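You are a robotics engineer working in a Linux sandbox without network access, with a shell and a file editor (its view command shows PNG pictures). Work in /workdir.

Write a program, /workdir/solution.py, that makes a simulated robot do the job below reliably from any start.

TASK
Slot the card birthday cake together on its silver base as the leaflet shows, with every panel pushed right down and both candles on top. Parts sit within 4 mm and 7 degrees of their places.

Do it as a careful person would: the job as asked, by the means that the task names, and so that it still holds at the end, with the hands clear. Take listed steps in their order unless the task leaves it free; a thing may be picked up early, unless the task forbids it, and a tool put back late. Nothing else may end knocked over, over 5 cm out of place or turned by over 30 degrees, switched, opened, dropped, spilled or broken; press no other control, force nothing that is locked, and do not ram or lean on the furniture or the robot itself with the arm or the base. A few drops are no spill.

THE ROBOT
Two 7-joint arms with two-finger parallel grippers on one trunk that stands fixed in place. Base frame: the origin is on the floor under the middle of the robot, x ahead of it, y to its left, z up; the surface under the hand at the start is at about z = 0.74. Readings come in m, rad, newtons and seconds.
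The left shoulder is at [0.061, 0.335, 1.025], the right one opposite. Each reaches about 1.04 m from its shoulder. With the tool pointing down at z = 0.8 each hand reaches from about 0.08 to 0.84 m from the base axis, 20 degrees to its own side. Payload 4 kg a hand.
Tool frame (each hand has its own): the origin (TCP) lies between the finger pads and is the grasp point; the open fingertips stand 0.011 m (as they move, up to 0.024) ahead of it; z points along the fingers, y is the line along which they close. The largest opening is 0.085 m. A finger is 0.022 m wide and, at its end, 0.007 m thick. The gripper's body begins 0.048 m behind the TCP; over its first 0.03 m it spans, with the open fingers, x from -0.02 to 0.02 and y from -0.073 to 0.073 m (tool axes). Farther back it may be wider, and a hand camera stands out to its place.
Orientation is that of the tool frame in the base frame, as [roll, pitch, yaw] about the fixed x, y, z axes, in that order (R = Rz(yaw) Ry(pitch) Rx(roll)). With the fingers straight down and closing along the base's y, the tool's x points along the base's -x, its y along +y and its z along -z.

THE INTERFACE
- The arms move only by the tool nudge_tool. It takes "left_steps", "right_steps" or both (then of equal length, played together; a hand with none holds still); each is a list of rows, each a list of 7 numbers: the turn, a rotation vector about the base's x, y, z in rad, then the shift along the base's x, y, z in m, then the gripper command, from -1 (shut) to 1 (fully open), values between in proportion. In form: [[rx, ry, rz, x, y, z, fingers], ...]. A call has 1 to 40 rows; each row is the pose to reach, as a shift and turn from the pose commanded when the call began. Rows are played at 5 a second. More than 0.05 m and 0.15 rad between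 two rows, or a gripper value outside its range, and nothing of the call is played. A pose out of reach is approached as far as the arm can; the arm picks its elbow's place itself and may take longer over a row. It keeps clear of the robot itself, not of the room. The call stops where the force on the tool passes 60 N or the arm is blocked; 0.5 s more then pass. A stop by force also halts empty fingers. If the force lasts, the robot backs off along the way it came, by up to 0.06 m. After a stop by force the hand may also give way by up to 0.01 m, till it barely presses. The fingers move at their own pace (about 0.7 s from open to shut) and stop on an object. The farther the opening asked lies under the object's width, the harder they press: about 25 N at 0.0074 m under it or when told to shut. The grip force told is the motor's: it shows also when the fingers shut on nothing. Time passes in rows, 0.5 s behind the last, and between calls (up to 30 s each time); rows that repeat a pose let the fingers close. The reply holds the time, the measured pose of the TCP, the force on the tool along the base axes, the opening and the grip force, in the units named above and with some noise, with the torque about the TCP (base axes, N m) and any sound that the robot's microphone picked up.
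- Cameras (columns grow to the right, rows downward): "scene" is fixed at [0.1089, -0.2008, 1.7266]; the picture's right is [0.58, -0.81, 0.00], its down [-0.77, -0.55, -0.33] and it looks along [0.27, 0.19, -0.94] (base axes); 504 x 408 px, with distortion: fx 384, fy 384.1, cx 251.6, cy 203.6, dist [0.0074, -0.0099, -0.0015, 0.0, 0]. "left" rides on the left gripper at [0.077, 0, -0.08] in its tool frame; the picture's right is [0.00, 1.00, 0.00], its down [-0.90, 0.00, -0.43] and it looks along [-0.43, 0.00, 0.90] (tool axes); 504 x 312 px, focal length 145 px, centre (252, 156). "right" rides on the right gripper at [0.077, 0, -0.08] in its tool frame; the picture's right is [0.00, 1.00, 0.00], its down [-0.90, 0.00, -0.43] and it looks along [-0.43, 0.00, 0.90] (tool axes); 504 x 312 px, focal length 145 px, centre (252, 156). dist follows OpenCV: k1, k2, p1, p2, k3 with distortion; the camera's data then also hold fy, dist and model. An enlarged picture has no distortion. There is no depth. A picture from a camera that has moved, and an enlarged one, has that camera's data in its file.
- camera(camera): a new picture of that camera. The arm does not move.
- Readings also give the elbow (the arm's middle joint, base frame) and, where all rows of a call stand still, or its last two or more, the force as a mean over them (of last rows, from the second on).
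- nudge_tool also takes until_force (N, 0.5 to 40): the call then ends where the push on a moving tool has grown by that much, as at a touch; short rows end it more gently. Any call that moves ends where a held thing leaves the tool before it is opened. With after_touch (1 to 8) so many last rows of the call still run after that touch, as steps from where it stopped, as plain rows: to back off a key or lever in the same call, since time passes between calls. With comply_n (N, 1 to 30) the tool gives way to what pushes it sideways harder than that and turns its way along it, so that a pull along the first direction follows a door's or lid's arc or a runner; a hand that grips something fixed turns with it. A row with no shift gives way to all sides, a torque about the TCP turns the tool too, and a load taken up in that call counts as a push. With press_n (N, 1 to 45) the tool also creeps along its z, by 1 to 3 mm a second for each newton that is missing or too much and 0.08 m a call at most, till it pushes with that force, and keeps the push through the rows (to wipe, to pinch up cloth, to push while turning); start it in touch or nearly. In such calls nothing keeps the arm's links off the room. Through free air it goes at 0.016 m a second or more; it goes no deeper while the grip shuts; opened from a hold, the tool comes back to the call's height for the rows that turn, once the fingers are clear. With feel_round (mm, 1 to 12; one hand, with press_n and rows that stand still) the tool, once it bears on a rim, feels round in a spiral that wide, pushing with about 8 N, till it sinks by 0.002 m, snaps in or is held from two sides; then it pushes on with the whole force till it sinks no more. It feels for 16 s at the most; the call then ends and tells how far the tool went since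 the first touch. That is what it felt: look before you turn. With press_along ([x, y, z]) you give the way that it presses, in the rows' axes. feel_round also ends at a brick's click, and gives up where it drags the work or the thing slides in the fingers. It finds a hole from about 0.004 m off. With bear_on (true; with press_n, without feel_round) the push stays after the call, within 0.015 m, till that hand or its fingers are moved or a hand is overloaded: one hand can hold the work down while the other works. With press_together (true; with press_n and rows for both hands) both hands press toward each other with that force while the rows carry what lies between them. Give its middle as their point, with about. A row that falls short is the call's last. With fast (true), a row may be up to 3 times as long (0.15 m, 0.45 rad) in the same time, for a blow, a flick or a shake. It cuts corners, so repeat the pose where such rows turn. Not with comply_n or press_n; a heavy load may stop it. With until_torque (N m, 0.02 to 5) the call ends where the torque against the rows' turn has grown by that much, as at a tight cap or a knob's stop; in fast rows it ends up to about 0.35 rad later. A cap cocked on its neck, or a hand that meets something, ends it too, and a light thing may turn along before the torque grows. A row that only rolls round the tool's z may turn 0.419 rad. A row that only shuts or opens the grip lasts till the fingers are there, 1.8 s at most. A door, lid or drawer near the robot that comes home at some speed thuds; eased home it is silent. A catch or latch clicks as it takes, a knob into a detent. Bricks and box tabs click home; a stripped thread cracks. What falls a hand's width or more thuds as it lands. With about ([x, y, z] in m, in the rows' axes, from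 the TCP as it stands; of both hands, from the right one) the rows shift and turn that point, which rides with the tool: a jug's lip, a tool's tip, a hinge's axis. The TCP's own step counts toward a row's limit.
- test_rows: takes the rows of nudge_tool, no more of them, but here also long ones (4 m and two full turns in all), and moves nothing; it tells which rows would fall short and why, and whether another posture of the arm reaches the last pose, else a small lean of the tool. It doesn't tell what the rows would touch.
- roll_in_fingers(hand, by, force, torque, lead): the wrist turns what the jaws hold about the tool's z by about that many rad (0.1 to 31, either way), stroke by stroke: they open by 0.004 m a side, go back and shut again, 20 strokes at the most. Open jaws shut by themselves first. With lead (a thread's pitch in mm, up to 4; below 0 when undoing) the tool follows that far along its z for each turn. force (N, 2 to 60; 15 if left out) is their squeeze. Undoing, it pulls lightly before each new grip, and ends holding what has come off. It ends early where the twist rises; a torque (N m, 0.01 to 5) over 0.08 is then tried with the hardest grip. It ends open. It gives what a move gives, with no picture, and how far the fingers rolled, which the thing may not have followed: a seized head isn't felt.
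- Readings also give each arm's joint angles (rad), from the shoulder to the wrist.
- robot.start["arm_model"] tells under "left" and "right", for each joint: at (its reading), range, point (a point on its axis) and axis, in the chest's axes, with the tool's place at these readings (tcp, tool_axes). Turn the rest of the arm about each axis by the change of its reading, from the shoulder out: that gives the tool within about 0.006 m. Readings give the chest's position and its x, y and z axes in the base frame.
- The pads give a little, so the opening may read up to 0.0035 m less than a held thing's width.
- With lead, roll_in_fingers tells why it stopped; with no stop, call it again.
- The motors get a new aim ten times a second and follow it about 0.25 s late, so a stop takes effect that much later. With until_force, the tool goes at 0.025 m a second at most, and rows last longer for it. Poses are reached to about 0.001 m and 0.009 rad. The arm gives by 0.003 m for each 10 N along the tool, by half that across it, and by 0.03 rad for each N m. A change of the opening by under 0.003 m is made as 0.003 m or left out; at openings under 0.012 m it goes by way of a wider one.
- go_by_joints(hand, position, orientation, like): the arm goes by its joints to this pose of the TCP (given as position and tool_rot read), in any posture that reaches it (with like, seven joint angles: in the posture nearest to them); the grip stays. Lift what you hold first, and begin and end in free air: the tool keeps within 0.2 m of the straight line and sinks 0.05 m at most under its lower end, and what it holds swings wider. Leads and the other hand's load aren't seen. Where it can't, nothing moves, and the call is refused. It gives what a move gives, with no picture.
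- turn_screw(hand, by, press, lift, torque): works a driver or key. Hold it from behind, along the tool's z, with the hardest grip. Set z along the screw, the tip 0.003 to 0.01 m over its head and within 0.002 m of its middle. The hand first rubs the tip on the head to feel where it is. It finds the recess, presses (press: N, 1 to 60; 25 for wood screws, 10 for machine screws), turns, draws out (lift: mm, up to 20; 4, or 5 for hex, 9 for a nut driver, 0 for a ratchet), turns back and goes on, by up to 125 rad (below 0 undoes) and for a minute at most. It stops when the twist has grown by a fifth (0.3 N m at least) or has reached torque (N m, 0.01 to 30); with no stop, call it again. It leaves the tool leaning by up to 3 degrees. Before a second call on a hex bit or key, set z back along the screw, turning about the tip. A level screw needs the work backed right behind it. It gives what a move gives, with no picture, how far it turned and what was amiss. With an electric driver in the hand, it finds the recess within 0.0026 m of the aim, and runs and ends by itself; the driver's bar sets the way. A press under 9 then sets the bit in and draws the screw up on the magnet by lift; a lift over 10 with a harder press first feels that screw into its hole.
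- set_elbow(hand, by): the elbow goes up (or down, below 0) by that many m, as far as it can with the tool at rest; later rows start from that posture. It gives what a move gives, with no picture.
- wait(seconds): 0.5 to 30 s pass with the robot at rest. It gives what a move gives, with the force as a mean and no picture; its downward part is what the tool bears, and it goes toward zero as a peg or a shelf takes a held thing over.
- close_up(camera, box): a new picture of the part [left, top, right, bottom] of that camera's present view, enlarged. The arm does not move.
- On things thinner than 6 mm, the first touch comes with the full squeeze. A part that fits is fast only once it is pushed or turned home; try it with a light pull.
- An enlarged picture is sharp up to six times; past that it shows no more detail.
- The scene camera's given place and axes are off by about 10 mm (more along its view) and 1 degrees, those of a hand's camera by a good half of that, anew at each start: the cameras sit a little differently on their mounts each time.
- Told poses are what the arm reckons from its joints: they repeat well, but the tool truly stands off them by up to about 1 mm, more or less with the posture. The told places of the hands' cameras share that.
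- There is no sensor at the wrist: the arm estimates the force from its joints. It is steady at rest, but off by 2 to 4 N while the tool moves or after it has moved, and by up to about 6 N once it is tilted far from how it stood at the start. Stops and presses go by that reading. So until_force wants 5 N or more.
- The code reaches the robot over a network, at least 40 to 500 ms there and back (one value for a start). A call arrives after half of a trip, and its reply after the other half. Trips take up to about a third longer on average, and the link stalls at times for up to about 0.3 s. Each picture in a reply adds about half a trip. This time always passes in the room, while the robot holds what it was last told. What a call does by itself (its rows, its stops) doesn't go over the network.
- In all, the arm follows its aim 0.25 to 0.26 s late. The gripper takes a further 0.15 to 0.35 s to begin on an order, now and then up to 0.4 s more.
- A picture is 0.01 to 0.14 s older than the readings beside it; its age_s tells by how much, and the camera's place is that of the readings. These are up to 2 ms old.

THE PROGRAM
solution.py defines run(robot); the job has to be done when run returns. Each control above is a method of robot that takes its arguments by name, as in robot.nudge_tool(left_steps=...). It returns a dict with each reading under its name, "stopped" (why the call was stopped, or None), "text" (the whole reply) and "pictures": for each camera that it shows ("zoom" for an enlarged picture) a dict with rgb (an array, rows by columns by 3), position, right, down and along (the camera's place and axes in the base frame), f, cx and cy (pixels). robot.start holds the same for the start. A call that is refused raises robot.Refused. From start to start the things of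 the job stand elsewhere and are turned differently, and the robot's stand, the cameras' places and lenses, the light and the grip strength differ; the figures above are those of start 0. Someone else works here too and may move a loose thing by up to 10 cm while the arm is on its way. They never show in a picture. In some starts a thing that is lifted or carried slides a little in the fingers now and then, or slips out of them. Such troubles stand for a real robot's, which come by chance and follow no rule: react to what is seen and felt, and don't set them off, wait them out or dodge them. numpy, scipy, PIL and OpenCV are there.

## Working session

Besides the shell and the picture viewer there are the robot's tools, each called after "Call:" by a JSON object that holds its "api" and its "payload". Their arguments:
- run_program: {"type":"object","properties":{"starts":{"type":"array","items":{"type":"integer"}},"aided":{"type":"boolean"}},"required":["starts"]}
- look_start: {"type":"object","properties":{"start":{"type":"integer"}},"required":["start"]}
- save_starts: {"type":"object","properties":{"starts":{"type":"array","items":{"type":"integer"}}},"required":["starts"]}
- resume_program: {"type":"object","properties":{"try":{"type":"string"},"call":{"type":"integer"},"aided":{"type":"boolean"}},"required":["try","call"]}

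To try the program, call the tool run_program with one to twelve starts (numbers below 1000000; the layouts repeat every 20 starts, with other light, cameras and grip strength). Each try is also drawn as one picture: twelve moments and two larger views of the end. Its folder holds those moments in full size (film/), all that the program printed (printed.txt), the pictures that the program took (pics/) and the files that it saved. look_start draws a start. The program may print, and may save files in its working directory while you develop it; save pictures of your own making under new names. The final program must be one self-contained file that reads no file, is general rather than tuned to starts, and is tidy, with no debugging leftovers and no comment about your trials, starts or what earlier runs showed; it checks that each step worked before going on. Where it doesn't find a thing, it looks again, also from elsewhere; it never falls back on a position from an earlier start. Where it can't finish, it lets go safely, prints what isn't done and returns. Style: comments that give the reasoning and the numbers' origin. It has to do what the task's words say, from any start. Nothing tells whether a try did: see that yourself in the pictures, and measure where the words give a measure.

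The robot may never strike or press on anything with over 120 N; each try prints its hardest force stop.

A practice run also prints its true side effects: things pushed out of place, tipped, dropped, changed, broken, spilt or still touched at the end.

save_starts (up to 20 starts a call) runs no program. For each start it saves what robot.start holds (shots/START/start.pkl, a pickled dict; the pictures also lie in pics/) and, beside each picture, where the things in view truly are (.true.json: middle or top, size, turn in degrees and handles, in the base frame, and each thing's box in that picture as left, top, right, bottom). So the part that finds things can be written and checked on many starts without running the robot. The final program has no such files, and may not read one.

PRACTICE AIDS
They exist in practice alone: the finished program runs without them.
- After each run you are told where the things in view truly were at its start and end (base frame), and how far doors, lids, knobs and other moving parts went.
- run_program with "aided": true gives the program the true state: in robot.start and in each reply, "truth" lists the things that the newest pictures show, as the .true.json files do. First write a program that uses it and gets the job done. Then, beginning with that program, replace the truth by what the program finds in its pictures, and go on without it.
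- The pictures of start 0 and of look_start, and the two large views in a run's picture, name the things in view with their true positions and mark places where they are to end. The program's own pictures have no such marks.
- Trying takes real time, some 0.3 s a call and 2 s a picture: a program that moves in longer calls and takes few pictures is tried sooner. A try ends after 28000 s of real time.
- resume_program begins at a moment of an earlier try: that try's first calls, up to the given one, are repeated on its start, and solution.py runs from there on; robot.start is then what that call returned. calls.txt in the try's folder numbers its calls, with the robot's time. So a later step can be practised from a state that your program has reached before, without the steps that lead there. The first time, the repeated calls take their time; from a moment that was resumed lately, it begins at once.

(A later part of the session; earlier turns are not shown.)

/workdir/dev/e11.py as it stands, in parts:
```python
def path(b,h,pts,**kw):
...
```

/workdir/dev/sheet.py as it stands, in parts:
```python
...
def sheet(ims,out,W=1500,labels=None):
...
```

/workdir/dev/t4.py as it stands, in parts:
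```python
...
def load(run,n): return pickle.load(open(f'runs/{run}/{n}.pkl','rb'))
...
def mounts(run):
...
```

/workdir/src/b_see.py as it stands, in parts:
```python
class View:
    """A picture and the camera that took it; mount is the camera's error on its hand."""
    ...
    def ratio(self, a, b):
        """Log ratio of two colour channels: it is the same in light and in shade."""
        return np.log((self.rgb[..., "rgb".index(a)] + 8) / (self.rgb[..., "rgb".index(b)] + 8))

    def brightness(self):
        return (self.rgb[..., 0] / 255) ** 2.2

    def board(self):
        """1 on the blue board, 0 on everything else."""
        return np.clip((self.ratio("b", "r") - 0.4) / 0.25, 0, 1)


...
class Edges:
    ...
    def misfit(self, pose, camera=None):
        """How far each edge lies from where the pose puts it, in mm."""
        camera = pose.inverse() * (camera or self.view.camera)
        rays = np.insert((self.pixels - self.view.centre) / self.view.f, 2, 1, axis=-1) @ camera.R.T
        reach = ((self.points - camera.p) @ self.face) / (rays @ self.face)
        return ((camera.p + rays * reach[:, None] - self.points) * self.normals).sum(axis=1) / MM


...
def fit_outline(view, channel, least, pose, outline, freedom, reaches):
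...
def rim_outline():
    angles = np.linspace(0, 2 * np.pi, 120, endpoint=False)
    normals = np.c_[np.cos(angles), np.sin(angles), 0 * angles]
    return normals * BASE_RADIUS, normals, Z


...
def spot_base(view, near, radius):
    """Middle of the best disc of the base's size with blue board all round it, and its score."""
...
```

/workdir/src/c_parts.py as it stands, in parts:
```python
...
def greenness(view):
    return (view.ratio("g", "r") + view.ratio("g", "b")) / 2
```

```bash
cd /workdir && cat dev/lib0.py dev/e11.py; cat dev/t1.py dev/t4.py
```

```text
import numpy as np, cv2, pickle, json
from scipy.spatial.transform import Rotation as Rot

def rpy(r): return Rot.from_euler('xyz', r).as_matrix()
DOWN = rpy([np.pi,0,np.pi])
def Rz(a): return Rot.from_rotvec([0,0,a]).as_matrix()
def Ry(a): return Rot.from_rotvec([0,a,0]).as_matrix()
def Rx(a): return Rot.from_rotvec([a,0,0]).as_matrix()
def gw(w): return 2*w/0.085-1
def ori(yaw,lean=0,roll=0): return Rz(yaw)@Ry(-lean)@Rx(roll)@DOWN
PI=np.pi
class Bot:
    def __init__(s, robot):
        s.r=robot; s.last=robot.start
        s.p={h:np.array(robot.start[h+'_position'],float) for h in('left','right')}
        s.R={h:rpy(robot.start[h+'_tool_rot']) for h in('left','right')}
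        s.g={h:(1. if robot.start[h+'_width']>0.08 else -1 if robot.start[h+'_grasp_force']>10 else gw(robot.start[h+'_width'])) for h in ('left','right')}
        s.n=0; s.v=True
    def move(s,h,p=None,R=None,g=None,step=0.04,rs=0.12,hold=1,**kw):
        p=s.p[h] if p is None else np.array(p,float); R=s.R[h] if R is None else R
        g=s.g[h] if g is None else g
        d=p-s.p[h]; w=Rot.from_matrix(R@s.R[h].T).as_rotvec()
        n=int(max(1,np.ceil(np.linalg.norm(d)/step),np.ceil(np.linalg.norm(w)/rs)))
        rows=[[*(w*k/n),*(d*k/n),g] for k in range(1,n+1)]
        rows+=[rows[-1]]*hold
        rows=[[float(v) for v in r] for r in rows]
        o=s.r.nudge_tool(**{h+'_steps':rows},**kw)
        s.p[h]=p; s.R[h]=R; s.g[h]=g; s.last=o
        short=[l for l in o['text'].split('\n') if 'out of reach' in l]
        if o['stopped'] or short:
            print('STOP',o['stopped'],short); s.p[h]=np.array(o[h+'_position']); s.R[h]=rpy(o[h+'_tool_rot'])
        if s.v: print(h,'->',np.round(p,4),o[h+'_position'],o[h+'_tool_rot'],o[h+'_ft_force'],o[h+'_width'],o['clock'])
        return o
    def state(s): return {k:v for k,v in s.last.items() if k!='pictures'}
    def shot(s,cam,name,box=None):
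        if box is None: o=s.r.camera(camera=cam); pic=o['pictures'][cam]
        else: o=s.r.close_up(camera=cam,box=box); pic=o['pictures']['zoom']
        pic=dict(pic); pic['state']={k:v for k,v in o.items() if k!='pictures'}; pic['cam']=cam
        pickle.dump(pic,open(name+'.pkl','wb'))
        cv2.imwrite(name+'.png',pic['rgb'][:,:,::-1])
        return pic

def proj(pic,P):
    d=np.atleast_2d(P)-pic['position']
    z=d@pic['along']
    return np.c_[pic['cx']+pic['f']*(d@pic['right'])/z, pic['cy']+pic['f']*(d@pic['down'])/z]
def campic(b,h):
    p=np.array(b.last[h+'_position']);R=rpy(b.last[h+'_tool_rot'])
    return dict(position=p+R@[0.077,0,-0.08],right=R@[0,1,0],down=R@[-0.9025,0,-0.4307],along=R@[-0.4307,0,0.9025],f=144.6,cx=252,cy=156)
def boxat(b,h,P,zoom):
    u,v=proj(campic(b,h),P)[0]; w=252/zoom; hh=156/zoom
    u=np.clip(u,w,504-w); v=np.clip(v,hh,312-hh)
    return [float(u-w),float(v-hh),float(u+w),float(v+hh)]
def path(b,h,pts,**kw):
    p=b.p[h];R=b.R[h];g=b.g[h];poses=[]
    for w in pts:
        q=np.array(w.get('p',p),float);Q=w.get('R',R);g=w.get('g',g)
        d=q-p;r=Rot.from_matrix(Q@R.T).as_rotvec()
        n=int(max(1,np.ceil(np.linalg.norm(d)/w.get('step',0.048)),np.ceil(np.linalg.norm(r)/w.get('rs',0.145))))
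        poses+=[(p+d*k/n,Rot.from_rotvec(r*k/n).as_matrix()@R,g) for k in range(1,n+1)]
        poses+=[poses[-1]]*w.get('hold',0);p=q;R=Q
    while poses:
        n=1
        while n<min(40,len(poses)) and np.linalg.norm(Rot.from_matrix(poses[n][1]@b.R[h].T).as_rotvec())<2.8: n+=1
        now,poses=poses[:n],poses[n:]
        rows=[[float(v) for v in (*Rot.from_matrix(Q@b.R[h].T).as_rotvec(),*(q-b.p[h]),g)] for q,Q,g in now]
        o=b.r.nudge_tool(**{h+'_steps':rows},**kw); b.last=o
        b.p[h],b.R[h],b.g[h]=now[-1]
        short=[l for l in o['text'].split('\n') if 'out of reach' in l]
        if o['stopped'] or short:
            print('STOP',o['stopped'],short); b.p[h]=np.array(o[h+'_position']); b.R[h]=rpy(o[h+'_tool_rot']); break
    ex=[l for l in o['text'].split('\n') if not l.startswith(('left_','right_','chest','clock','stops')) and 'joints allow' not in l]
    if ex: print('TEXT',o['clock'],ex)
    b.log.append((o['clock'],o['left_elbow'],o['right_elbow'],o['left_joint angles'],o['right_joint angles']))
    return o
def run(robot):
    b=Bot(robot); b.v=False; b.log=[]
    try: run2(robot,b)
    finally:
        pickle.dump(b.log,open('elbows.pkl','wb'))
        print('elbow right min y',min(l[2][1] for l in b.log),'left max y',max(l[1][1] for l in b.log),'q4',max(l[3][3] for l in b.log),max(l[4][3] for l in b.log))
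def run2(robot,b):
    known={}
    def T(): return b.last['truth']
    def find(n): return sorted([np.array(t['centre']) for t in T() if t['name'].startswith(n)],key=lambda c:(-c[0],c[1]))
    prev=[None]
    def changes(tag):
        cur=[(t['name'][:12],tuple(t['centre']),t['yaw'],t['tilt']) for t in T()]
        if prev[0] is not None:
            ch=[c for c in cur if not any(c[0]==q[0] and np.abs(np.array(c[1])-q[1]).max()<0.0015 and abs(c[2]-q[2])<1.5 and abs(c[3]-q[3])<1.5 for q in prev[0]) and c[0][:4] not in('birt','pack')]
            if ch: print('  ',tag,round(b.last['clock'],1),ch)
        prev[0]=cur
    changes('start')
    lastB=[None]
    def base():
        t=[t for t in T() if t['name'].startswith('slotted')]
        if t: lastB[0]=np.r_[t[0]['centre'][:2],0.762],np.radians(t[0]['yaw']+90)
        return lastB[0]
    def shot(h,n,P,half):
        c=campic(b,h); pts=np.array(P)+np.array([[i,j,k] for i in(-1,1) for j in(-1,1) for k in(-1,1)])*half
        uv=proj(c,pts); lo=np.clip(uv.min(0),0,[504,312]); hi=np.clip(uv.max(0),0,[504,312])
        pic=b.shot(h,n,[float(v) for v in(*lo,*hi)]); pic['state']=b.state(); pickle.dump(pic,open(n+'.pkl','wb'))
    B0,_=base()
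    S={'left':1,'right':-1}
    for h,s in S.items():
        p=np.array([B0[0],B0[1]+s*0.29,1.05]); az=np.arctan2(p[1]-s*0.33,p[0]-0.06)
        o=robot.go_by_joints(hand=h,position=p.tolist(),orientation=Rot.from_matrix(ori(s*PI/2)).as_euler('xyz').tolist(),like=[-s*az,0.3,0,1.6,0,1.3,1.57])
        print(h,o['clock'],o[h+'_position'],o[h+'_joint angles'],o['stopped']); b.last=o; b.p[h]=p; b.R[h]=ori(s*PI/2)
    def observe(h,turn=True):
        s=S[h]; B,_=base()
        legs=[dict(p=[B[0],B[1]+s*0.21,1.02]),dict(R=ori(s*PI),rs=0.4),dict(R=ori(s*1.5*PI),rs=0.4)] if turn else []
        path(b,h,legs+[dict(p=[B[0],B[1]+s*0.21,0.99],R=ori(s*1.5*PI,0.7),hold=1)])
    def unobserve(h):
        s=S[h]
        path(b,h,[dict(p=[B0[0],B0[1]+s*0.29,1.02],R=ori(s*1.5*PI)),dict(R=ori(s*PI),rs=0.4)]); path(b,h,[dict(R=ori(s*PI/2),rs=0.4)])
    for h,s in S.items():
        B,_=base()
        path(b,h,[dict(p=[B[0],B[1],0.95]),dict(p=[B[0],B[1],0.87],hold=1)]); shot(h,f'cal_{h}0',B,[.095,.095,0]); changes('cal')
        for k in(1,2):
            path(b,h,[dict(R=ori(s*PI/2*(k+1)),rs=0.4,hold=1)]); shot(h,f'cal_{h}{k}',B,[.095,.095,0]); changes('cal')
        path(b,h,[dict(p=[B[0],B[1],0.95])]); observe(h,False); shot(h,f'cal_{h}3',B,[.095,.095,0])
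        if h=='left': unobserve(h)
    count=[0]
    def part(h,nm,H,tab,off,depth,rel,yaw,catch,W):
        s=S[h]; other='left' if h=='right' else 'right'; count[0]+=1; name='%02d%s'%(count[0],''.join(w[0] for w in nm.split()))
        def pick():
            cs=[c for c in find(nm) if np.hypot(*(c-base()[0])[:2])>0.1]
            if not cs: b.shot('scene','refresh'); b.last=robot.wait(seconds=0.5); cs=[c for c in find(nm) if np.hypot(*(c-base()[0])[:2])>0.1]
            return cs[0]
        c=pick(); print(name,c)
        R=ori(s*PI/2); top=0.75+tab+H
        side=-1 if c[0]>B0[0] else 1
        look=np.array([c[0]+side*0.12,c[1]+s*0.02,top+0.05])
        if 'candle' in nm: look=np.array([c[0]-0.0,c[1]+s*0.01,0.93]); look[0]+=0.03
        path(b,h,[dict(p=[*b.p[h][:2],max(0.93,b.p[h][2])]),dict(p=[*look[:2],0.93],R=R,g=gw(0.022)),dict(p=look,hold=1)]); changes('pre')
        shot(h,name+'_pre',c,[0.025,W/2+0.02,(H+tab)/2+0.01])
        c=pick()
        lean=0; up=H+0.024-depth
        tip=np.r_[c[:2],top-depth]; u=-R[:,0]
        def reach(off,lean):
            w=tip+u*off-ori(s*PI/2,lean)[:,2]*0.3335-[0.06,s*0.33,1.025]; return np.linalg.norm(w)
        if 'low' in nm and reach(off,0)<0.262:
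            d=1 if s*c[1]>0.31 else -1; off=d*0.040
            while reach(off,lean)<0.262: lean-=d*0.01
            print('   lean',lean,off)
        R=ori(s*PI/2,lean); g=tip+u*off-R[:,2]*0.024
        o=path(b,h,[dict(p=[*g[:2],max(top+0.05,look[2])],R=R),dict(p=g+[0,0,0.03]),dict(p=g,step=0.015,hold=1),dict(g=-1)]); changes('grip %s'%o[h+'_width'])
        seat0=np.r_[c[:2],0.75+tab]; inhand=Rz(-s*PI/2)@(g-seat0)
        def pose(seat,yaw): return dict(p=seat+Rz(yaw)@inhand,R=ori(yaw,lean))
        def err(tag,seat):
            o=b.last; ts=[t for t in T() if t['name'].startswith(nm)]
            want=seat+[0,0,(H-tab)/2]+np.array(o[h+'_position'])-b.p[h]
            if not ts: print('   unseen',tag); return np.zeros(3),0
            t=min(ts,key=lambda t:np.linalg.norm(t['centre']-want)); e=t['centre']-want
            if np.abs(e).max()>0.0025 or t['tilt']>1: print('   SLID',tag,o['clock'],np.round(e*1e3,1),t['yaw'],t['tilt'],o[h+'_width'])
            return e,t['tilt']
        B,a=base(); seat=B+Rz(a)@rel
        hi=0.865+tab
        o=path(b,h,[dict(p=g+[0,0,0.02],step=0.02),pose(np.r_[c[:2],hi],s*PI/2)]); err('lift',np.r_[c[:2],hi])
        if o[h+'_width']<0.001: return lost(h)
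        o=path(b,h,[dict(pose(np.r_[seat[:2],hi],0),hold=1)]); 
        if o[h+'_width']<0.001: return lost(h)
        shot(other,name+'_obs',np.r_[seat[:2],hi+(H-tab)/2],[W/2+0.015,0,(H+tab)/2+0.015])
        e,tilt=err('insp',np.r_[seat[:2],hi])
        if np.abs(e).max()>0.0015: inhand=inhand-e*[1,0,1]
        o=path(b,h,([pose(np.r_[seat[:2],hi],yaw+a)] if yaw else [])+[dict(pose(seat+[0,0,catch+0.006],yaw+a),step=0.03,hold=1)])
        if o[h+'_width']<0.001: return lost(h)
        shot(h,name+'_hov',B,[.095,.095,0])
        e,tilt=err('hover',seat+[0,0,catch+0.006])
        B,a=base(); seat=B+Rz(a)@rel
        if np.abs(e).max()>0.0025: inhand=inhand-Rz(-yaw)@e*[1,0,1]
        w=pose(seat,yaw+a); p=w['p']; R=w['R']
        for k,d in enumerate([0,-.7,.7,-1.4,1.4,0,-.35,.35]):
            q=p+R[:,1]*d*1e-3
            o=path(b,h,[dict(p=q+[0,0,catch+0.003],R=R,hold=1),dict(p=q+[0,0,catch-0.004],step=0.004,hold=1)])
            if o[h+'_position'][2]<q[2]+catch-0.003: break
        else: print('NOT IN'); b.shot('scene','notin'); return False
        if k: print('   tries',k+1)
        o=path(b,h,[dict(p=q+[0,0,0.002],step=0.012),dict(p=q-[0,0,0.004],step=0.003,hold=1)]); print('   seat',round((o[h+'_position'][2]-q[2])*1e3,1),o[h+'_ft_force'])
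        o=path(b,h,[dict(p=q),dict(g=gw(0.014)),dict(p=q+[0,0,0.04],step=0.02)]); changes('done')
        return True
    def lost(h):
        print('LOST'); b.last=b.r.wait(seconds=1.0); b.shot('scene','lost%d'%b.last['clock']); b.shot(h,'losth%d'%b.last['clock']); return False
    for nm,H,dx,W in zip(['tall','medium','medium','low','low'],[.088,.062,.062,.034,.034],[0,.03,-.03,.058,-.058],[.148,.135,.135,.092,.092]):
        if not part('left',nm+' pink',H,0.009,0,0.012,[dx,0,0],PI/2,0.009,W): return
    path(b,'left',[dict(p=[*b.p['left'][:2],0.95]),dict(p=[B0[0],B0[1]+0.21,1.02],R=ori(PI/2))])
    unobserve('right'); observe('left')
    for nm,H,dy,W in zip(['tall','medium','medium','low','low'],[.088,.062,.062,.034,.034],[0,.03,-.03,.058,-.058],[.148,.135,.135,.092,.092]):
        if not part('right',nm+' cream',H,0,0.015,0.011,[0,dy,0],0,H,W): return
    for dy in [.015,-.015]:
        if not part('right','card candle',0.054,0,0,0.026,[0,dy,0.073],0,0.007,0.016): return
    path(b,'right',[dict(p=[*b.p['right'][:2],0.95]),dict(p=[B0[0],B0[1]-0.15,1.0])])
    shot('left','final',base()[0]+[0,0,0.06],[.09,.05,.075])
import sys,glob,pickle,time; sys.path.insert(0,'dev')
exec(open('src/a_head.py').read()+open('src/b_see.py').read())
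def load(run,n): return pickle.load(open(f'runs/{run}/{n}.pkl','rb'))
def empty_base(view,near):
    c,score=spot_base(view,near,0.03)
    pose=Pose(c)
    pose,e=fit_outline(view,view.brightness(),0.15,pose,rim_outline(),[.02,.02,.02,.01,.01,0],[.012,.005,.002])
    pose=pose*upright([0,0,0],slot_yaw(view,pose))
    pose,e=fit_outline(view,view.brightness(),0.15,pose,base_outline(),[.02,.02,.02,.03,.03,.03],[.0028,.0014,.0014])
    return pose,e,score
def calibrate(es,base,tilt=0):
    def f(x):
        m=Pose().varied(x[:6]); b=base.varied(np.r_[x[6:9],0,0,x[9]])
        return np.concatenate([e.misfit(b,e.view.told*m) for e in es]+[x[:3]/0.01*.2,x[3:6]/0.02*.2])
    r=least_squares(f,np.zeros(10),loss='soft_l1',f_scale=0.2,x_scale=1e-3)
    return Pose().varied(r.x[:6]),base.varied(np.r_[r.x[6:9],0,0,r.x[9]]),r
if __name__=='__main__':
  for run in ['009_start1','012_start5','012_start7','012_start11','012_start12']:
    for h in('left','right'):
        es=[];t=time.time()
        for k in range(4):
            p=load(run,f'cal_{h}{k}'); v=View(p)
            if k==0: B=np.array([t['centre'] for t in p['state']['truth'] if t['name'].startswith('slot')][0]); B[2]=.762
            pose,e,sc=empty_base(v,B); m=e.misfit(pose); es.append(e)
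            rim=length(e.points)>0.08; sw=(abs(e.normals[:,0])==1)&~rim; sl=(abs(e.normals[:,1])==1)&~rim
            print('  ',k,np.round((pose.p-B)*1e3,2),np.round(Rotation.from_matrix(pose.R).as_rotvec(),4),len(m),'rms %.3f rim %.2f w %.2f l %.2f sc %.2f'%(m.std(),m[rim].mean(),m[sw].mean(),m[sl].mean(),sc))
        mount,base,r=calibrate(es,Pose(B))
        print(run,h,'mount',np.round(r.x[:3]*1e3,2),np.round(r.x[3:6],4),'base',np.round(r.x[6:9]*1e3,2),round(r.x[9],4),[e.misfit(base,e.view.told*mount).std().round(2) for e in es],round(time.time()-t,2))
import sys,glob,pickle,time; sys.path.insert(0,'dev')
exec(open('src/a_head.py').read()+open('src/b_see.py').read()+open('src/c_parts.py').read())
def load(run,n): return pickle.load(open(f'runs/{run}/{n}.pkl','rb'))
exec('def calibrate'+open('dev/t1.py').read().split("def calibrate")[1].split("if __name__")[0])
def mounts(run):
    M={};Bs={}
    for h in('left','right'):
        es=[]
        for k in range(4):
            p=load(run,f'cal_{h}{k}'); v=View(p)
            if k==0: B=np.array([t['centre'] for t in p['state']['truth'] if t['name'].startswith('slot')][0]); B[2]=.762
            c,score=spot_base(v,B,0.03); pose=Pose(c)
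            pose,e=fit_outline(v,v.brightness(),0.04,pose,rim_outline(),[.02,.02,.02,.01,.01,0],[.012,.005,.002])
            pose=pose*upright([0,0,0],slot_yaw(v,pose))
            pose,e=fit_outline(v,v.brightness(),0.04,pose,base_outline(),[.02,.02,.02,.03,.03,.03],[.0028,.0014,.0014]); es.append(e)
        M[h],Bs[h],r=calibrate(es,Pose(B))
    return M,Bs
def tool(st,h): return Pose(st[h+'_position'],Rotation.from_euler('xyz',st[h+'_tool_rot']).as_matrix())
SZ={'t':'tall','m':'medium','l':'low'}
if __name__=='__main__':
  for run in ['012_start5','012_start7','012_start11','012_start12']:
    M,Bs=mounts(run); print(run,'R-L',np.round((Bs['right'].p-Bs['left'].p)*1e3,2))
    for f in sorted(glob.glob(f'runs/{run}/*_pre.pkl')):
        n=f.split('/')[-1][:4]
        if n[2]=='c': continue
        pink=n[3]=='p'; h='left' if pink else 'right'; o='right' if pink else 'left'; size=SZ[n[2]]; H=TIER_TOPS[len(TIERS[size])-1]; tab=TAB*pink
        rows=dot_rows(size,pink); p=load(run,n+'_pre'); v=View(p,M[h]); t0=time.time()
        T=[t for t in p['state']['truth'] if t['name'].startswith(size+(' pink' if pink else ' cream')) and abs(t['centre'][1]-Bs[h].p[1])>0.2]
        c=max(T,key=lambda t:t['centre'][0])['centre']
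        g=upright([c[0],c[1],Bs[h].p[2]-BASE_THICKNESS+tab],QUARTER)
        r=match_dots(v,rows,g,Z,[.003,.003,.001,.02,.01,.05],lambda q:length(q.p-g.p)<0.03)
        s='none'
        if r: s='%s yaw %.3f tilt %s hit %d/%d of %d %.2f'%(np.round((r[1]([0,0,(H-tab)/2])-c)*1e3,1),np.sin(r[1].yaw-QUARTER),np.round(r[1].R[:2,2],3),r[0],r[3],r[4],r[2])
        s2=''
        try:
            p=load(run,n+'_obs'); v=View(p,M[o]); tl=tool(p['state'],h)
            t=min(p['state']['truth'],key=lambda t:length(t['centre']-tl.p)); c=np.array(t['centre'])
            g=upright([c[0]+0.002,tl.p[1],c[2]-(H-tab)/2+0.003],0)
            r=match_dots(v,rows,g,Y,[.01,.001,.01,.005,.1,.005],lambda q:length(q.p-g.p)<0.03 and q.R[2,2]>0.9)
            s2='none'
            if r: s2='%s tilt %.1f(%d) hit %d/%d of %d %.2f'%(np.round((r[1]([0,0,(H-tab)/2])-c)*1e3,1),np.degrees(r[1].R[0,2]),t['tilt'],r[0],r[3],r[4],r[2])
        except FileNotFoundError: pass
        print(' ',n,s,'|',s2,'%.2fs'%(time.time()-t0))
```

```bash
cd /workdir && cat dev/kin.py dev/sheet.py; ls runs/012_start7 | head -100; cat shots/0/pics/*scene*.true.json | head -120; ls view start0/pics
```

```text
import sys; sys.path.insert(0,'dev')
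from lib0 import *
from scipy.optimize import least_squares
am=pickle.load(open('shots/5/start.pkl','rb'))['arm_model']
CH=np.array([0,0,1.0249])
def fk(h,q,all=False):
    m=am[h]; R=np.eye(3); t=np.zeros(3); pts=[]
    for i in range(7):
        a=np.array(m['axis'][i]); a=a/np.linalg.norm(a); p=np.array(m['point'][i])
        pts.append(R@p+t+CH)
        Q=Rot.from_rotvec(a*(q[i]-m['at'][i])).as_matrix()
        t=t+R@(p-Q@p); R=R@Q
    out=R@m['tcp']+t+CH, R@np.array(m['tool_axes']).T
    return (*out,pts) if all else out
def ik(h,p,R,q0,cost):
    def f(q):
        a,A=fk(h,q); return np.r_[(a-p)*1e3,Rot.from_matrix(A@R.T).as_rotvec()*300,cost(q)]
    return least_squares(f,q0).x
if __name__=='__main__':
    for P,lean in (([0.278,-0.34,0.797],0),([0.278,-0.37,0.797],0.29),([0.328,-0.33,0.797],0),([0.334,-0.33,0.797],0),([0.275,-0.075,0.802],0)):
        for sw in (-1.2,-0.6,0,0.6,1.2):
            R=ori(-1.5*PI,lean)
            q=ik('right',np.array(P),R,[sw*0.8,0.5,sw,2.3,-sw*.7,0.7,-1.2],lambda q:[q[2]-sw])
            print(P,lean,sw,q.round(2),fk('right',q,1)[2][3].round(3))
import cv2,numpy as np
def sheet(ims,out,W=1500,labels=None):
    rows=[];row=[];w=0
    for i,im in enumerate(ims):
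        im=im.copy()
        if labels: cv2.putText(im,labels[i],(3,14),0,0.5,(0,255,255),1)
        if w+im.shape[1]>W and row: rows.append(row);row=[];w=0
        row.append(im);w+=im.shape[1]
    rows.append(row); R=[]
    for row in rows:
        h=max(i.shape[0] for i in row); r=np.hstack([np.pad(i,((0,h-i.shape[0]),(0,0),(0,0))) for i in row]); R.append(np.pad(r,((0,0),(0,max(0,W-r.shape[1])),(0,0)))[:,:W])
    cv2.imwrite(out,np.vstack(R))
01tp_hov.pkl
01tp_hov.png
01tp_obs.pkl
01tp_obs.png
01tp_pre.pkl
01tp_pre.png
02mp_hov.pkl
02mp_hov.png
02mp_obs.pkl
02mp_obs.png
02mp_pre.pkl
02mp_pre.png
03mp_hov.pkl
03mp_hov.png
03mp_obs.pkl
03mp_obs.png
03mp_pre.pkl
03mp_pre.png
04lp_hov.pkl
04lp_hov.png
04lp_obs.pkl
04lp_obs.png
04lp_pre.pkl
04lp_pre.png
05lp_hov.pkl
05lp_hov.png
05lp_obs.pkl
05lp_obs.png
05lp_pre.pkl
05lp_pre.png
06tc_hov.pkl
06tc_hov.png
06tc_obs.pkl
06tc_obs.png
06tc_pre.pkl
06tc_pre.png
07mc_hov.pkl
07mc_hov.png
07mc_obs.pkl
07mc_obs.png
07mc_pre.pkl
07mc_pre.png
08mc_hov.pkl
08mc_hov.png
08mc_obs.pkl
08mc_obs.png
08mc_pre.pkl
08mc_pre.png
09lc_hov.pkl
09lc_hov.png
09lc_obs.pkl
09lc_obs.png
09lc_pre.pkl
09lc_pre.png
10lc_hov.pkl
10lc_hov.png
10lc_obs.pkl
10lc_obs.png
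10lc_pre.pkl
10lc_pre.png
11cc_hov.pkl
11cc_hov.png
11cc_obs.pkl
11cc_obs.png
11cc_pre.pkl
11cc_pre.png
12cc_hov.pkl
12cc_hov.png
12cc_obs.pkl
12cc_obs.png
12cc_pre.pkl
12cc_pre.png
cal_left0.pkl
cal_left0.png
cal_left1.pkl
cal_left1.png
cal_left2.pkl
cal_left2.png
cal_left3.pkl
cal_left3.png
cal_right0.pkl
cal_right0.png
cal_right1.pkl
cal_right1.png
cal_right2.pkl
cal_right2.png
cal_right3.pkl
cal_right3.png
calls.txt
elbows.pkl
film
film.png
final.pkl
final.png
pics
printed.txt
solution.py
{"time_s": 0.0, "things": [{"name": "low pink card panel", "centre": [0.378, 0.255, 0.771], "size": [0.092, 0.002, 0.043], "yaw": -90.0, "tilt": 0, "foot_top_z": [0.75, 0.793], "box": [155, 132, 184, 156]}, {"name": "medium pink card panel", "centre": [0.547, 0.255, 0.785], "size": [0.135, 0.002, 0.071], "yaw": -90.0, "tilt": 1, "foot_top_z": [0.75, 0.821], "box": [187, 84, 226, 116]}, {"name": "tall pink card panel", "centre": [0.603, 0.255, 0.798], "size": [0.148, 0.002, 0.097], "yaw": -90.0, "tilt": 1, "foot_top_z": [0.75, 0.847], "box": [197, 69, 239, 103]}, {"name": "medium pink card panel", "centre": [0.491, 0.255, 0.785], "size": [0.135, 0.002, 0.071], "yaw": -90.0, "tilt": 1, "foot_top_z": [0.75, 0.821], "box": [175, 98, 214, 131]}, {"name": "low pink card panel", "centre": [0.434, 0.255, 0.771], "size": [0.092, 0.002, 0.043], "yaw": -90.0, "tilt": 0, "foot_top_z": [0.75, 0.793], "box": [168, 118, 196, 141]}, {"name": "low cream card panel", "centre": [0.434, -0.325, 0.767], "size": [0.092, 0.002, 0.034], "yaw": -90.0, "tilt": 0, "foot_top_z": [0.75, 0.784], "box": [344, 236, 380, 260]}, {"name": "medium cream card panel", "centre": [0.49, -0.325, 0.781], "size": [0.135, 0.002, 0.062], "yaw": -90.0, "tilt": 0, "foot_top_z": [0.75, 0.812], "box": [348, 214, 399, 247]}, {"name":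 "tall cream card panel", "centre": [0.602, -0.325, 0.794], "size": [0.148, 0.002, 0.088], "yaw": -90.0, "tilt": 0, "foot_top_z": [0.75, 0.838], "box": [367, 179, 421, 215]}, {"name": "medium cream card panel", "centre": [0.546, -0.325, 0.781], "size": [0.135, 0.002, 0.062], "yaw": -90.0, "tilt": 0, "foot_top_z": [0.75, 0.812], "box": [359, 197, 409, 230]}, {"name": "low cream card panel", "centre": [0.378, -0.325, 0.767], "size": [0.092, 0.002, 0.034], "yaw": -90.0, "tilt": 0, "foot_top_z": [0.75, 0.784], "box": [334, 254, 369, 278]}, {"name": "card candle", "centre": [0.375, 0.005, 0.777], "size": [0.016, 0.002, 0.054], "yaw": -90.0, "tilt": 0, "foot_top_z": [0.75, 0.804], "box": [239, 191, 246, 199]}, {"name": "card candle", "centre": [0.375, -0.075, 0.777], "size": [0.016, 0.002, 0.054], "yaw": -90.0, "tilt": 0, "foot_top_z": [0.75, 0.804], "box": [265, 208, 271, 215]}, {"name": "slotted silver base", "centre": [0.515, -0.035, 0.756], "size": [0.17, 0.17, 0.012], "yaw": -90.0, "tilt": 0, "foot_top_z": [0.75, 0.762], "box": [253, 137, 315, 196]}, {"name": "blue project board", "centre": [0.49, -0.035, 0.751], "size": [0.8, 0.32, 0.022], "yaw": -90.0, "tilt": 0, "foot_top_z": [0.74, 0.762], "box": [130, 65, 437, 308]}]}start0/pics:
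000_left.json
000_left.png
000_right.json
000_right.png
000_scene.json
000_scene.png

view:
a.png
b.png
r_lp_1.png
r_mp_0.png
r_tp_0.png
r_tp_1.png
r_tp_2.png
scenes0.png
scenes1.png
```

View /workdir/start0/pics/000_scene.png

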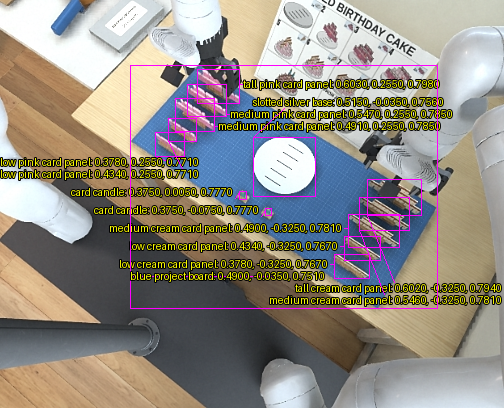

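```bash
cd /workdir && python -c "
import sys; sys.path.insert(0,'dev')
from sheet import *
n=['01tp_pre','01tp_obs','01tp_hov','06tc_pre','06tc_obs','06tc_hov','11cc_pre','11cc_obs','11cc_hov','12cc_obs','12cc_hov','final']
sheet([cv2.imread(f'runs/012_start7/{k}.png') for k in n],'view/a.png',W=1512,labels=n)
"
```

```text
(no output)
```

View /workdir/view/a.png

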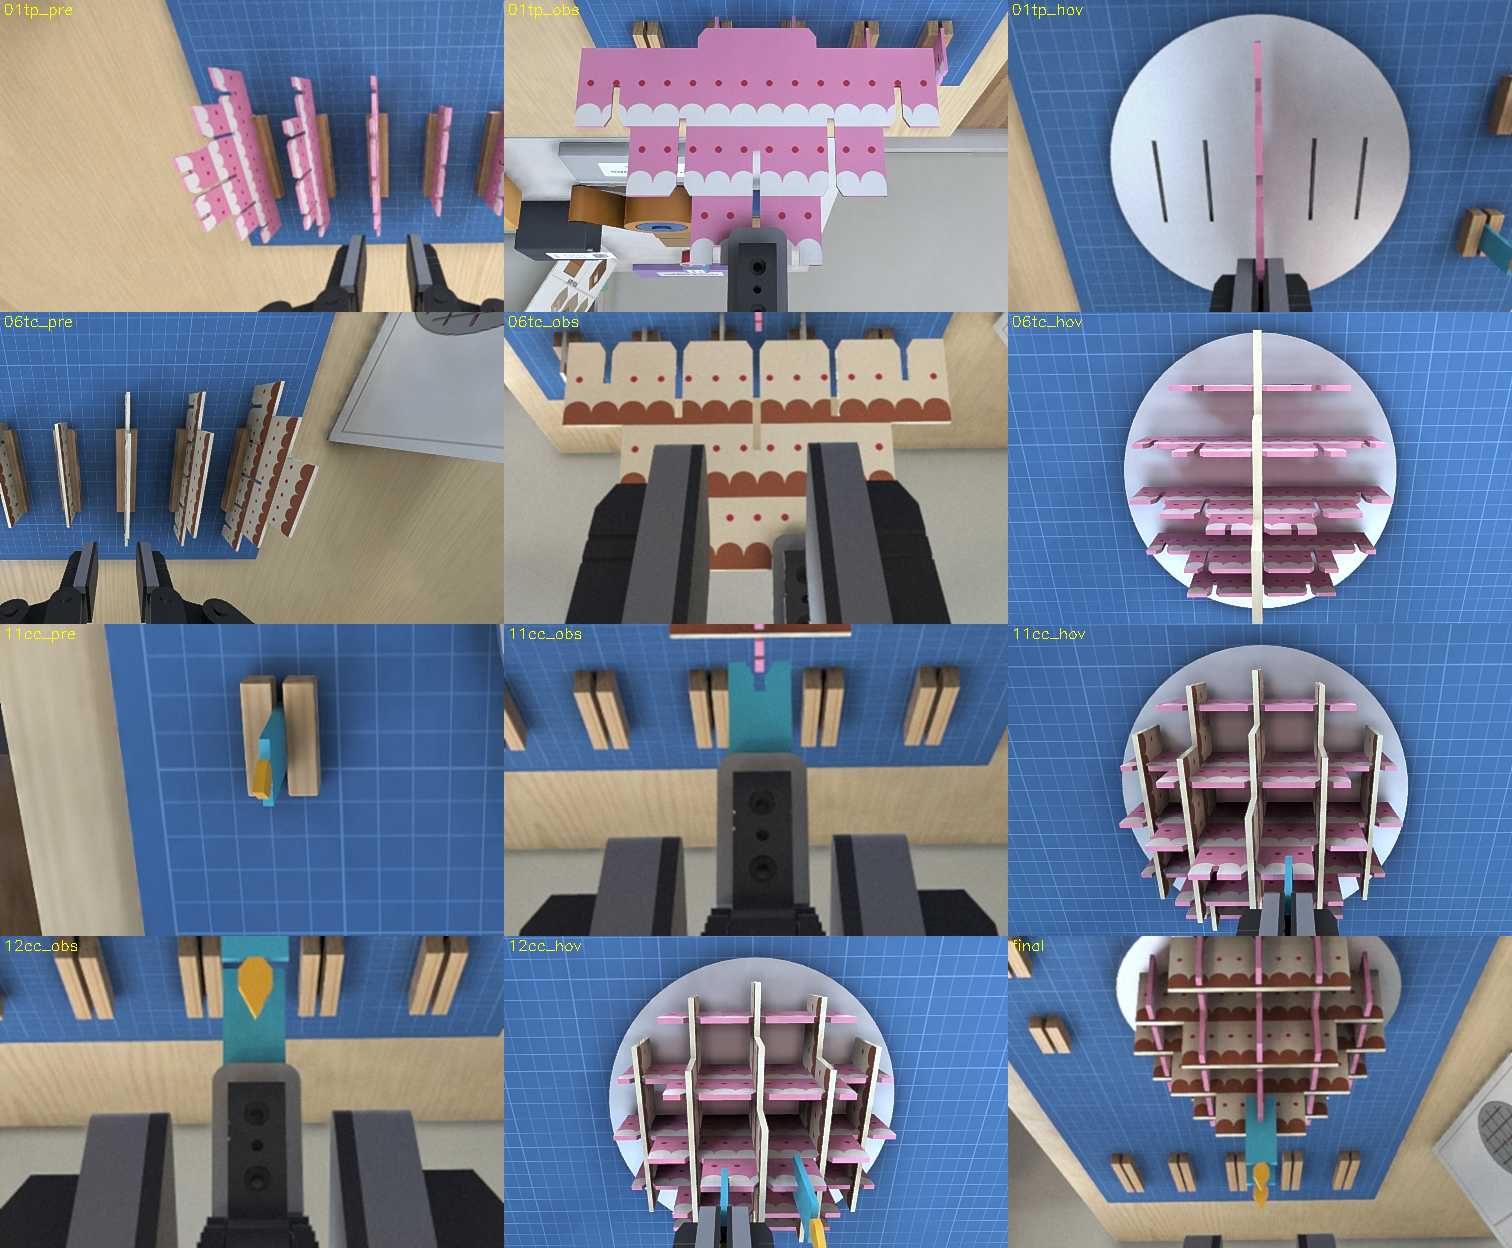

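```bash
cd /workdir && df -h . | tail -1 && python - <<'E'
import json,glob,pickle,numpy as np
for s in range(20):
    T={}
    for f in glob.glob(f'shots/{s}/pics/*.true.json'):
        for t in json.load(open(f))['things']: T[t['name']]=t
    B=np.array(T['slotted silver base']['centre'])
    for n,t in T.items():
        if 'leaf' in n or 'birth' in n: print(s,B[:2],n,np.round(np.array(t['centre'])-B,3),t['size'],t['yaw'],t['tilt'],t['foot_top_z'])
st=pickle.load(open('shots/5/start.pkl','rb'))
print(st.keys()); print(st['arm_model']['right']['range']); print({k:v for k,v in st['pictures']['left'].items() if k!='rgb'})
E
sed -n 1,30p runs/012_start7/calls.txt | cut -c1-200; cat runs/012_start11/printed.txt | cut -c1-260 | tail -40
```

```text
/dev/vda        252G  1.8G   80G   3% /
1 [0.465 0.015] birthday cake leaflet [0.295 0.046 0.117] [0.42, 0.193, 0.265] -88.0 0 [0.74, 1.005]
2 [0.465 0.015] birthday cake leaflet [ 0.286 -0.111  0.117] [0.42, 0.193, 0.265] -83.0 0 [0.74, 1.005]
3 [0.465 0.015] birthday cake leaflet [ 0.282 -0.084  0.117] [0.42, 0.193, 0.265] -98.0 0 [0.74, 1.005]
4 [0.415 0.065] birthday cake leaflet [0.269 0.068 0.117] [0.42, 0.193, 0.265] -90.0 0 [0.74, 1.005]
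5 [ 0.415 -0.035] birthday cake leaflet [0.273 0.129 0.117] [0.42, 0.193, 0.265] -94.0 0 [0.74, 1.005]
6 [ 0.465 -0.035] birthday cake leaflet [0.267 0.003 0.117] [0.42, 0.193, 0.265] -87.0 0 [0.74, 1.005]
7 [0.565 0.015] birthday cake leaflet [ 0.286 -0.062  0.117] [0.42, 0.193, 0.265] -95.0 0 [0.74, 1.005]
8 [0.565 0.015] birthday cake leaflet [ 0.252 -0.003  0.117] [0.42, 0.193, 0.265] -90.0 0 [0.74, 1.005]
9 [0.465 0.015] birthday cake leaflet [0.279 0.011 0.117] [0.42, 0.193, 0.265] -84.0 0 [0.74, 1.005]
10 [ 0.565 -0.035] birthday cake leaflet [ 0.294 -0.083  0.117] [0.42, 0.193, 0.265] -78.0 0 [0.74, 1.005]
11 [ 0.465 -0.085] birthday cake leaflet [0.3   0.062 0.117] [0.42, 0.193, 0.265] -76.0 0 [0.74, 1.005]
12 [0.515 0.115] birthday cake leaflet [0.291 0.038 0.117] [0.42, 0.193, 0.265] -85.0 0 [0.74, 1.005]
13 [0.515 0.065] birthday cake leaflet [ 0.291 -0.001  0.117] [0.42, 0.193, 0.265] -90.0 0 [0.74, 1.005]
14 [0.415 0.015] birthday cake leaflet [0.29  0.059 0.117] [0.42, 0.193, 0.265] -83.0 0 [0.74, 1.005]
16 [ 0.465 -0.035] birthday cake leaflet [0.259 0.108 0.117] [0.42, 0.193, 0.265] -91.0 0 [0.74, 1.005]
17 [0.565 0.065] birthday cake leaflet [ 0.294 -0.088  0.117] [0.42, 0.193, 0.265] -95.0 0 [0.74, 1.005]
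18 [0.565 0.065] birthday cake leaflet [0.298 0.03  0.117] [0.42, 0.193, 0.265] -97.0 0 [0.74, 1.005]
19 [0.465 0.015] birthday cake leaflet [ 0.303 -0.025  0.117] [0.42, 0.193, 0.265] -92.0 0 [0.74, 1.005]
dict_keys(['stopped', 'text', 'clock', 'left_position', 'left_tool_rot', 'left_ft_force', 'left_ft_torque', 'left_width', 'left_grasp_force', 'left_joint angles', 'left_elbow', 'right_position', 'right_tool_rot', 'right_ft_force', 'right_ft_torque', 'right_width', 'right_grasp_force', 'right_joint angles', 'right_elbow', 'chest position', 'chest axes', 'pictures', 'arm_model'])
[[-3.05433, 3.05433], [-2.19911, 2.19911], [-3.05433, 3.05433], [0.03491, 2.53073], [-3.05433, 3.05433], [-2.04204, 2.04204], [-3.05433, 3.05433]]
{'position': array([0.4257, 0.2063, 1.0862]), 'right': array([-0.0023,  1.    , -0.    ]), 'down': array([0.9025, 0.0021, 0.4307]), 'along': array([ 4.307e-01,  9.000e-04, -9.025e-01]), 'f': 144.6, 'cx': 252.0, 'cy': 156.0, 'age_s': 0.049}
1 3.9 s go_by_joints
2 8.3 s go_by_joints
3 10.9 s nudge_tool
4 11.0 s close_up
5 13.0 s nudge_tool
6 13.1 s close_up
7 15.6 s nudge_tool
8 15.7 s close_up
9 16.8 s nudge_tool
10 18.7 s nudge_tool
11 18.8 s close_up
12 21.6 s nudge_tool
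13 23.4 s nudge_tool
14 26.0 s nudge_tool
15 26.1 s close_up
16 28.3 s nudge_tool
17 28.4 s close_up
18 30.8 s nudge_tool
19 30.9 s close_up
20 32.1 s nudge_tool
21 34.0 s nudge_tool
22 34.0 s close_up
23 35.9 s nudge_tool
24 36.0 s close_up
25 39.3 s nudge_tool
26 41.4 s nudge_tool
27 45.2 s nudge_tool
28 45.3 s close_up
29 49.1 s nudge_tool
30 49.2 s close_up
left 4.4 [0.465, 0.2053, 1.0499] [0.436, 0.281, 0.19, 1.515, -0.054, 1.353, 1.33] None
right 17.7 [0.4651, -0.3751, 1.0505] [-0.145, 0.248, -0.038, 1.557, 0.009, 1.34, 1.677] None
01tp [0.553 0.205 0.798]
   SLID hover 65.3 [ 0.   0.  -6.4] -90.0 0 0.0023
   seat 0.1 [0.3, 3.2, 8.4]
   done 71.9 [('tall pink ca', (0.465, -0.085, 0.801), -90.0, 0)]
02mp [0.497 0.205 0.785]
   seat -0.7 [-1.5, 1.0, 5.2]
   done 94.9 [('medium pink ', (0.495, -0.085, 0.788), -90.0, 0)]
03mp [0.441 0.205 0.785]
   seat -0.2 [-0.9, 1.1, 7.3]
   done 119.0 [('medium pink ', (0.435, -0.085, 0.788), -90.0, 0)]
04lp [0.384 0.205 0.771]
   seat 0.5 [-0.1, 1.9, 7.1]
   done 142.3 [('low pink car', (0.523, -0.085, 0.774), -90.0, 0)]
05lp [0.328 0.205 0.771]
   seat 0.1 [-0.2, 2.2, 8.6]
   done 165.9 [('low pink car', (0.407, -0.085, 0.774), -90.0, 0)]
06tc [ 0.552 -0.375  0.794]
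   SLID insp 189.8 [ 0.6 -0.3 -3.4] 0.0 2 0.0023
   SLID hover 191.7 [ 0.1 -0.4 -0.3] 0.0 2 0.0023
   seat -0.4 [1.2, -0.5, 7.3]
   done 199.6 [('tall cream c', (0.464, -0.085, 0.806), 0.0, 0)]
07mc [ 0.496 -0.375  0.781]
   seat -0.2 [-1.2, -0.7, 9.8]
   done 221.8 [('medium cream', (0.465, -0.055, 0.793), 0.0, 0)]
08mc [ 0.44  -0.375  0.781]
   SLID lift 231.4 [ 0.1 -0.6 -4.7] -90.0 4 0.0023
   SLID insp 234.8 [ 1.3 -0.4 -4. ] 0.0 4 0.0023
   SLID hover 236.9 [-0.4  0.   0.2] 0.0 4 0.0023
   seat -0.6 [2.6, 0.8, 9.3]
   done 244.2 [('low pink car', (0.521, -0.085, 0.775), -91.0, 1), ('medium cream', (0.463, -0.115, 0.793), 0.0, 0), ('tall cream c', (0.463, -0.085, 0.806), 0.0, 0)]
09lc [ 0.384 -0.375  0.767]
STOP stopped in row 4 (right hand): the held thing left the tool; the commanded pose is now the measured one []
TEXT 253.9 ['stopped in row 4 (right hand): the held thing left the tool; the commanded pose is now the measured one']
   SLID lift 253.9 [   0.    0. -115.] -90.0 0 0.0
LOST
elbow right min y -0.4691 left max y 0.402 q4 2.302 2.208
```

```bash
cd /workdir && cat > dev/t5.py <<'E'
import sys,glob,pickle,time,itertools; sys.path.insert(0,'dev')
exec(open('dev/t4.py').read().split("if __name__=='__main__':")[0].replace('split("if __name__")','split("if __na"+"me__")') if False else open('dev/t4.py').read().rsplit("if __name__=='__main__':",1)[0])
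from sheet import sheet
def teal(view):
    return np.clip((greenness(view)-0.15)/0.3,0,1)*np.clip(view.ratio("g","r")/0.3,0,1)
ims=[];lab=[]
for run in ['012_start5','012_start7','012_start12']:
    for n in ['11cc_pre','11cc_obs','12cc_pre']:
        try: p=load(run,n)
        except: continue
        v=View(p); g=greenness(v)
        ims+= [np.dstack([np.clip((g+0.2)*255,0,255).astype(np.uint8)]*3)[::2,::2].copy(), np.dstack([(teal(v)*255).astype(np.uint8)]*3)[::2,::2].copy()]; lab+=[run[4:]+n,'']
        print(run,n,np.percentile(g[(g>0.3)&(v.ratio('g','r')>0.3)],[10,50,90]).round(2),np.percentile(g[v.board()>.9],[10,50,90]).round(2))
sheet(ims,'view/a.png',W=1512,labels=lab)
# hover rim fits
for run in ['012_start5','012_start7','012_start11','012_start12']:
    M,Bs=mounts(run)
    for f in sorted(glob.glob(f'runs/{run}/*_hov.pkl')):
        n=f.split('/')[-1][:4]; h='left' if n[3]=='p' else 'right'
        p=load(run,n+'_hov'); v=View(p,M[h])
        T=[t for t in p['state']['truth'] if t['name'].startswith('slot')]
        c,score=spot_base(v,Bs[h].p,0.02)
        pose,e=fit_outline(v,v.brightness(),0.04,Bs[h],rim_outline(),[.005,.005,0,0,0,0],[.004,.002])
        m=e.misfit(pose)
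        print(run,n,'spot',((c-Bs[h].p)*1e3).round(1)[:2],round(score,2),'fit',((pose.p-Bs[h].p)*1e3).round(2)[:2],'truth',((np.array(T[0]['centre'])-Bs[h].p)*1e3).round(1)[:2] if T else None,len(m),(abs(m)<0.4).sum(),np.median(m).round(2))
E
python dev/t5.py
```

```text
012_start5 11cc_pre [0.3  0.32 0.33] [0.02 0.03 0.04]
012_start5 11cc_obs [0.31 0.32 0.33] [0.02 0.03 0.05]
012_start5 12cc_pre [0.3  0.32 0.33] [0.02 0.03 0.04]
012_start7 11cc_pre [0.3  0.31 0.34] [0.01 0.02 0.03]
012_start7 11cc_obs [0.31 0.32 0.34] [0.   0.02 0.16]
012_start7 12cc_pre [0.3  0.31 0.35] [0.01 0.02 0.03]
012_start12 11cc_pre [0.3  0.31 0.33] [0.02 0.03 0.04]
012_start12 11cc_obs [0.31 0.32 0.34] [0.01 0.03 0.05]
012_start5 01tp spot [1. 3.] 0.9 fit [ 0.25 -0.06] truth [0.  0.4] 105 105 -0.1
012_start5 02mp spot [1. 3.] 0.85 fit [ 0.16 -0.18] truth [0.  0.4] 98 96 -0.1
012_start5 03mp spot [1. 3.] 0.8 fit [0.14 0.02] truth [0.  0.4] 89 86 -0.16
012_start5 04lp spot [1. 3.] 0.59 fit [ 0.07 -0.12] truth [0.  0.4] 69 61 -0.04
012_start5 05lp spot [-1.  1.] 0.57 fit [ 0.3  -0.29] truth [0.  0.4] 60 58 0.0
012_start5 06tc spot [3. 1.] 0.91 fit [ 0.38 -0.23] truth [0.6 0.6] 112 105 0.07
012_start5 07mc spot [3. 1.] 0.83 fit [ 0.28 -0.09] truth [0.6 0.6] 105 96 0.05
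012_start5 08mc spot [3. 1.] 0.82 fit [-0.15 -0.13] truth [0.6 0.6] 103 93 -0.01
012_start5 09lc spot [3. 1.] 0.58 fit [-0.17 -0.31] truth [0.6 0.6] 88 66 0.11
012_start5 10lc spot [1. 3.] 0.61 fit [-0.11 -0.03] truth [0.6 0.6] 93 68 0.01
012_start5 11cc spot [3. 1.] 0.77 fit [0.02 0.1 ] truth [0.6 0.6] 96 81 0.03
012_start5 12cc spot [3. 1.] 0.74 fit [-0.03  0.15] truth [0.6 0.6] 94 82 0.02
012_start7 01tp spot [1. 3.] 0.86 fit [0.16 0.09] truth [-0.4  0.1] 105 105 0.01
012_start7 02mp spot [1. 3.] 0.8 fit [0.39 0.14] truth [-0.4  0.1] 97 96 0.07
012_start7 03mp spot [1. 3.] 0.75 fit [ 0.24 -0.16] truth [-0.4  0.1] 91 89 0.03
012_start7 04lp spot [1. 3.] 0.52 fit [ 0.45 -0.04] truth [-0.4  0.1] 71 64 0.01
012_start7 05lp spot [-1.  1.] 0.51 fit [ 0.55 -0.09] truth [-0.4  0.1] 65 57 -0.02
012_start7 06tc spot [3. 1.] 0.96 fit [ 0.4  -0.07] truth [0.3 0. ] 113 110 0.05
012_start7 07mc spot [3. 1.] 0.87 fit [0.19 0.05] truth [0.3 0. ] 103 96 0.01
012_start7 08mc spot [3. 1.] 0.86 fit [ 0.15 -0.02] truth [0.3 0. ] 108 98 0.04
012_start7 09lc spot [3. 1.] 0.62 fit [ 0.3  -0.06] truth [0.3 0. ] 97 74 0.02
012_start7 10lc spot [1. 3.] 0.61 fit [ 0.01 -0.01] truth [0.3 0. ] 95 67 0.03
012_start7 11cc spot [3. 1.] 0.79 fit [ 0.13 -0.29] truth [0.3 0. ] 97 84 0.08
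012_start7 12cc spot [3. 1.] 0.76 fit [-0.01 -0.2 ] truth [0.3 0. ] 95 82 0.02
012_start11 01tp spot [1. 3.] 0.9 fit [0.14 0.08] truth [ 0.6 -1.1] 105 105 -0.07
012_start11 02mp spot [1. 1.] 0.87 fit [ 0.37 -0.26] truth [ 0.6 -1.1] 96 95 0.0
012_start11 03mp spot [1. 3.] 0.81 fit [-0.08  0.05] truth [ 0.6 -1.1] 88 84 -0.13
012_start11 04lp spot [1. 1.] 0.62 fit [ 0.05 -0.25] truth [ 0.6 -1.1] 68 62 -0.0
012_start11 05lp spot [1. 1.] 0.56 fit [ 0.16 -0.05] truth [ 0.6 -1.1] 60 57 -0.05
012_start11 06tc spot [1. 1.] 0.95 fit [0.16 0.11] truth [ 0.8 -0.7] 114 108 -0.06
012_start11 07mc spot [3. 1.] 0.87 fit [0.04 0.24] truth [ 0.8 -0.7] 102 95 -0.04
012_start11 08mc spot [1. 3.] 0.86 fit [-0.1   0.29] truth [ 0.8 -0.7] 106 99 0.03
012_start12 01tp spot [1. 1.] 0.89 fit [-0.31 -0.31] truth [0.2 0.2] 106 106 -0.08
012_start12 02mp spot [1. 1.] 0.83 fit [ 0.   -0.33] truth [0.2 0.2] 101 99 -0.04
012_start12 03mp spot [1. 1.] 0.78 fit [-0.04 -0.02] truth [0.2 0.2] 93 92 -0.09
012_start12 04lp spot [-1. -1.] 0.62 fit [ 0.03 -0.49] truth [0.2 0.2] 69 64 -0.05
012_start12 05lp spot [ 3. -1.] 0.56 fit [ 0.2  -0.18] truth [0.2 0.2] 64 58 -0.0
012_start12 06tc spot [1. 1.] 0.93 fit [-0.06 -0.21] truth [ 1.  -0.6] 111 108 0.01
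012_start12 07mc spot [ 1. -1.] 0.88 fit [-0.06 -0.24] truth [ 1.  -0.6] 104 97 -0.03
012_start12 08mc spot [3. 1.] 0.87 fit [ 0.11 -0.4 ] truth [ 1.  -0.6] 101 95 -0.0
012_start12 09lc spot [ 3. -1.] 0.65 fit [ 0.61 -0.62] truth [ 2.  -0.6] 91 69 0.0
012_start12 10lc spot [3. 1.] 0.61 fit [ 0.52 -1.16] truth [ 2.  -0.6] 88 62 0.05
012_start12 11cc spot [ 3. -1.] 0.8 fit [ 1.2  -0.86] truth [ 2.  -0.6] 99 83 0.04
```

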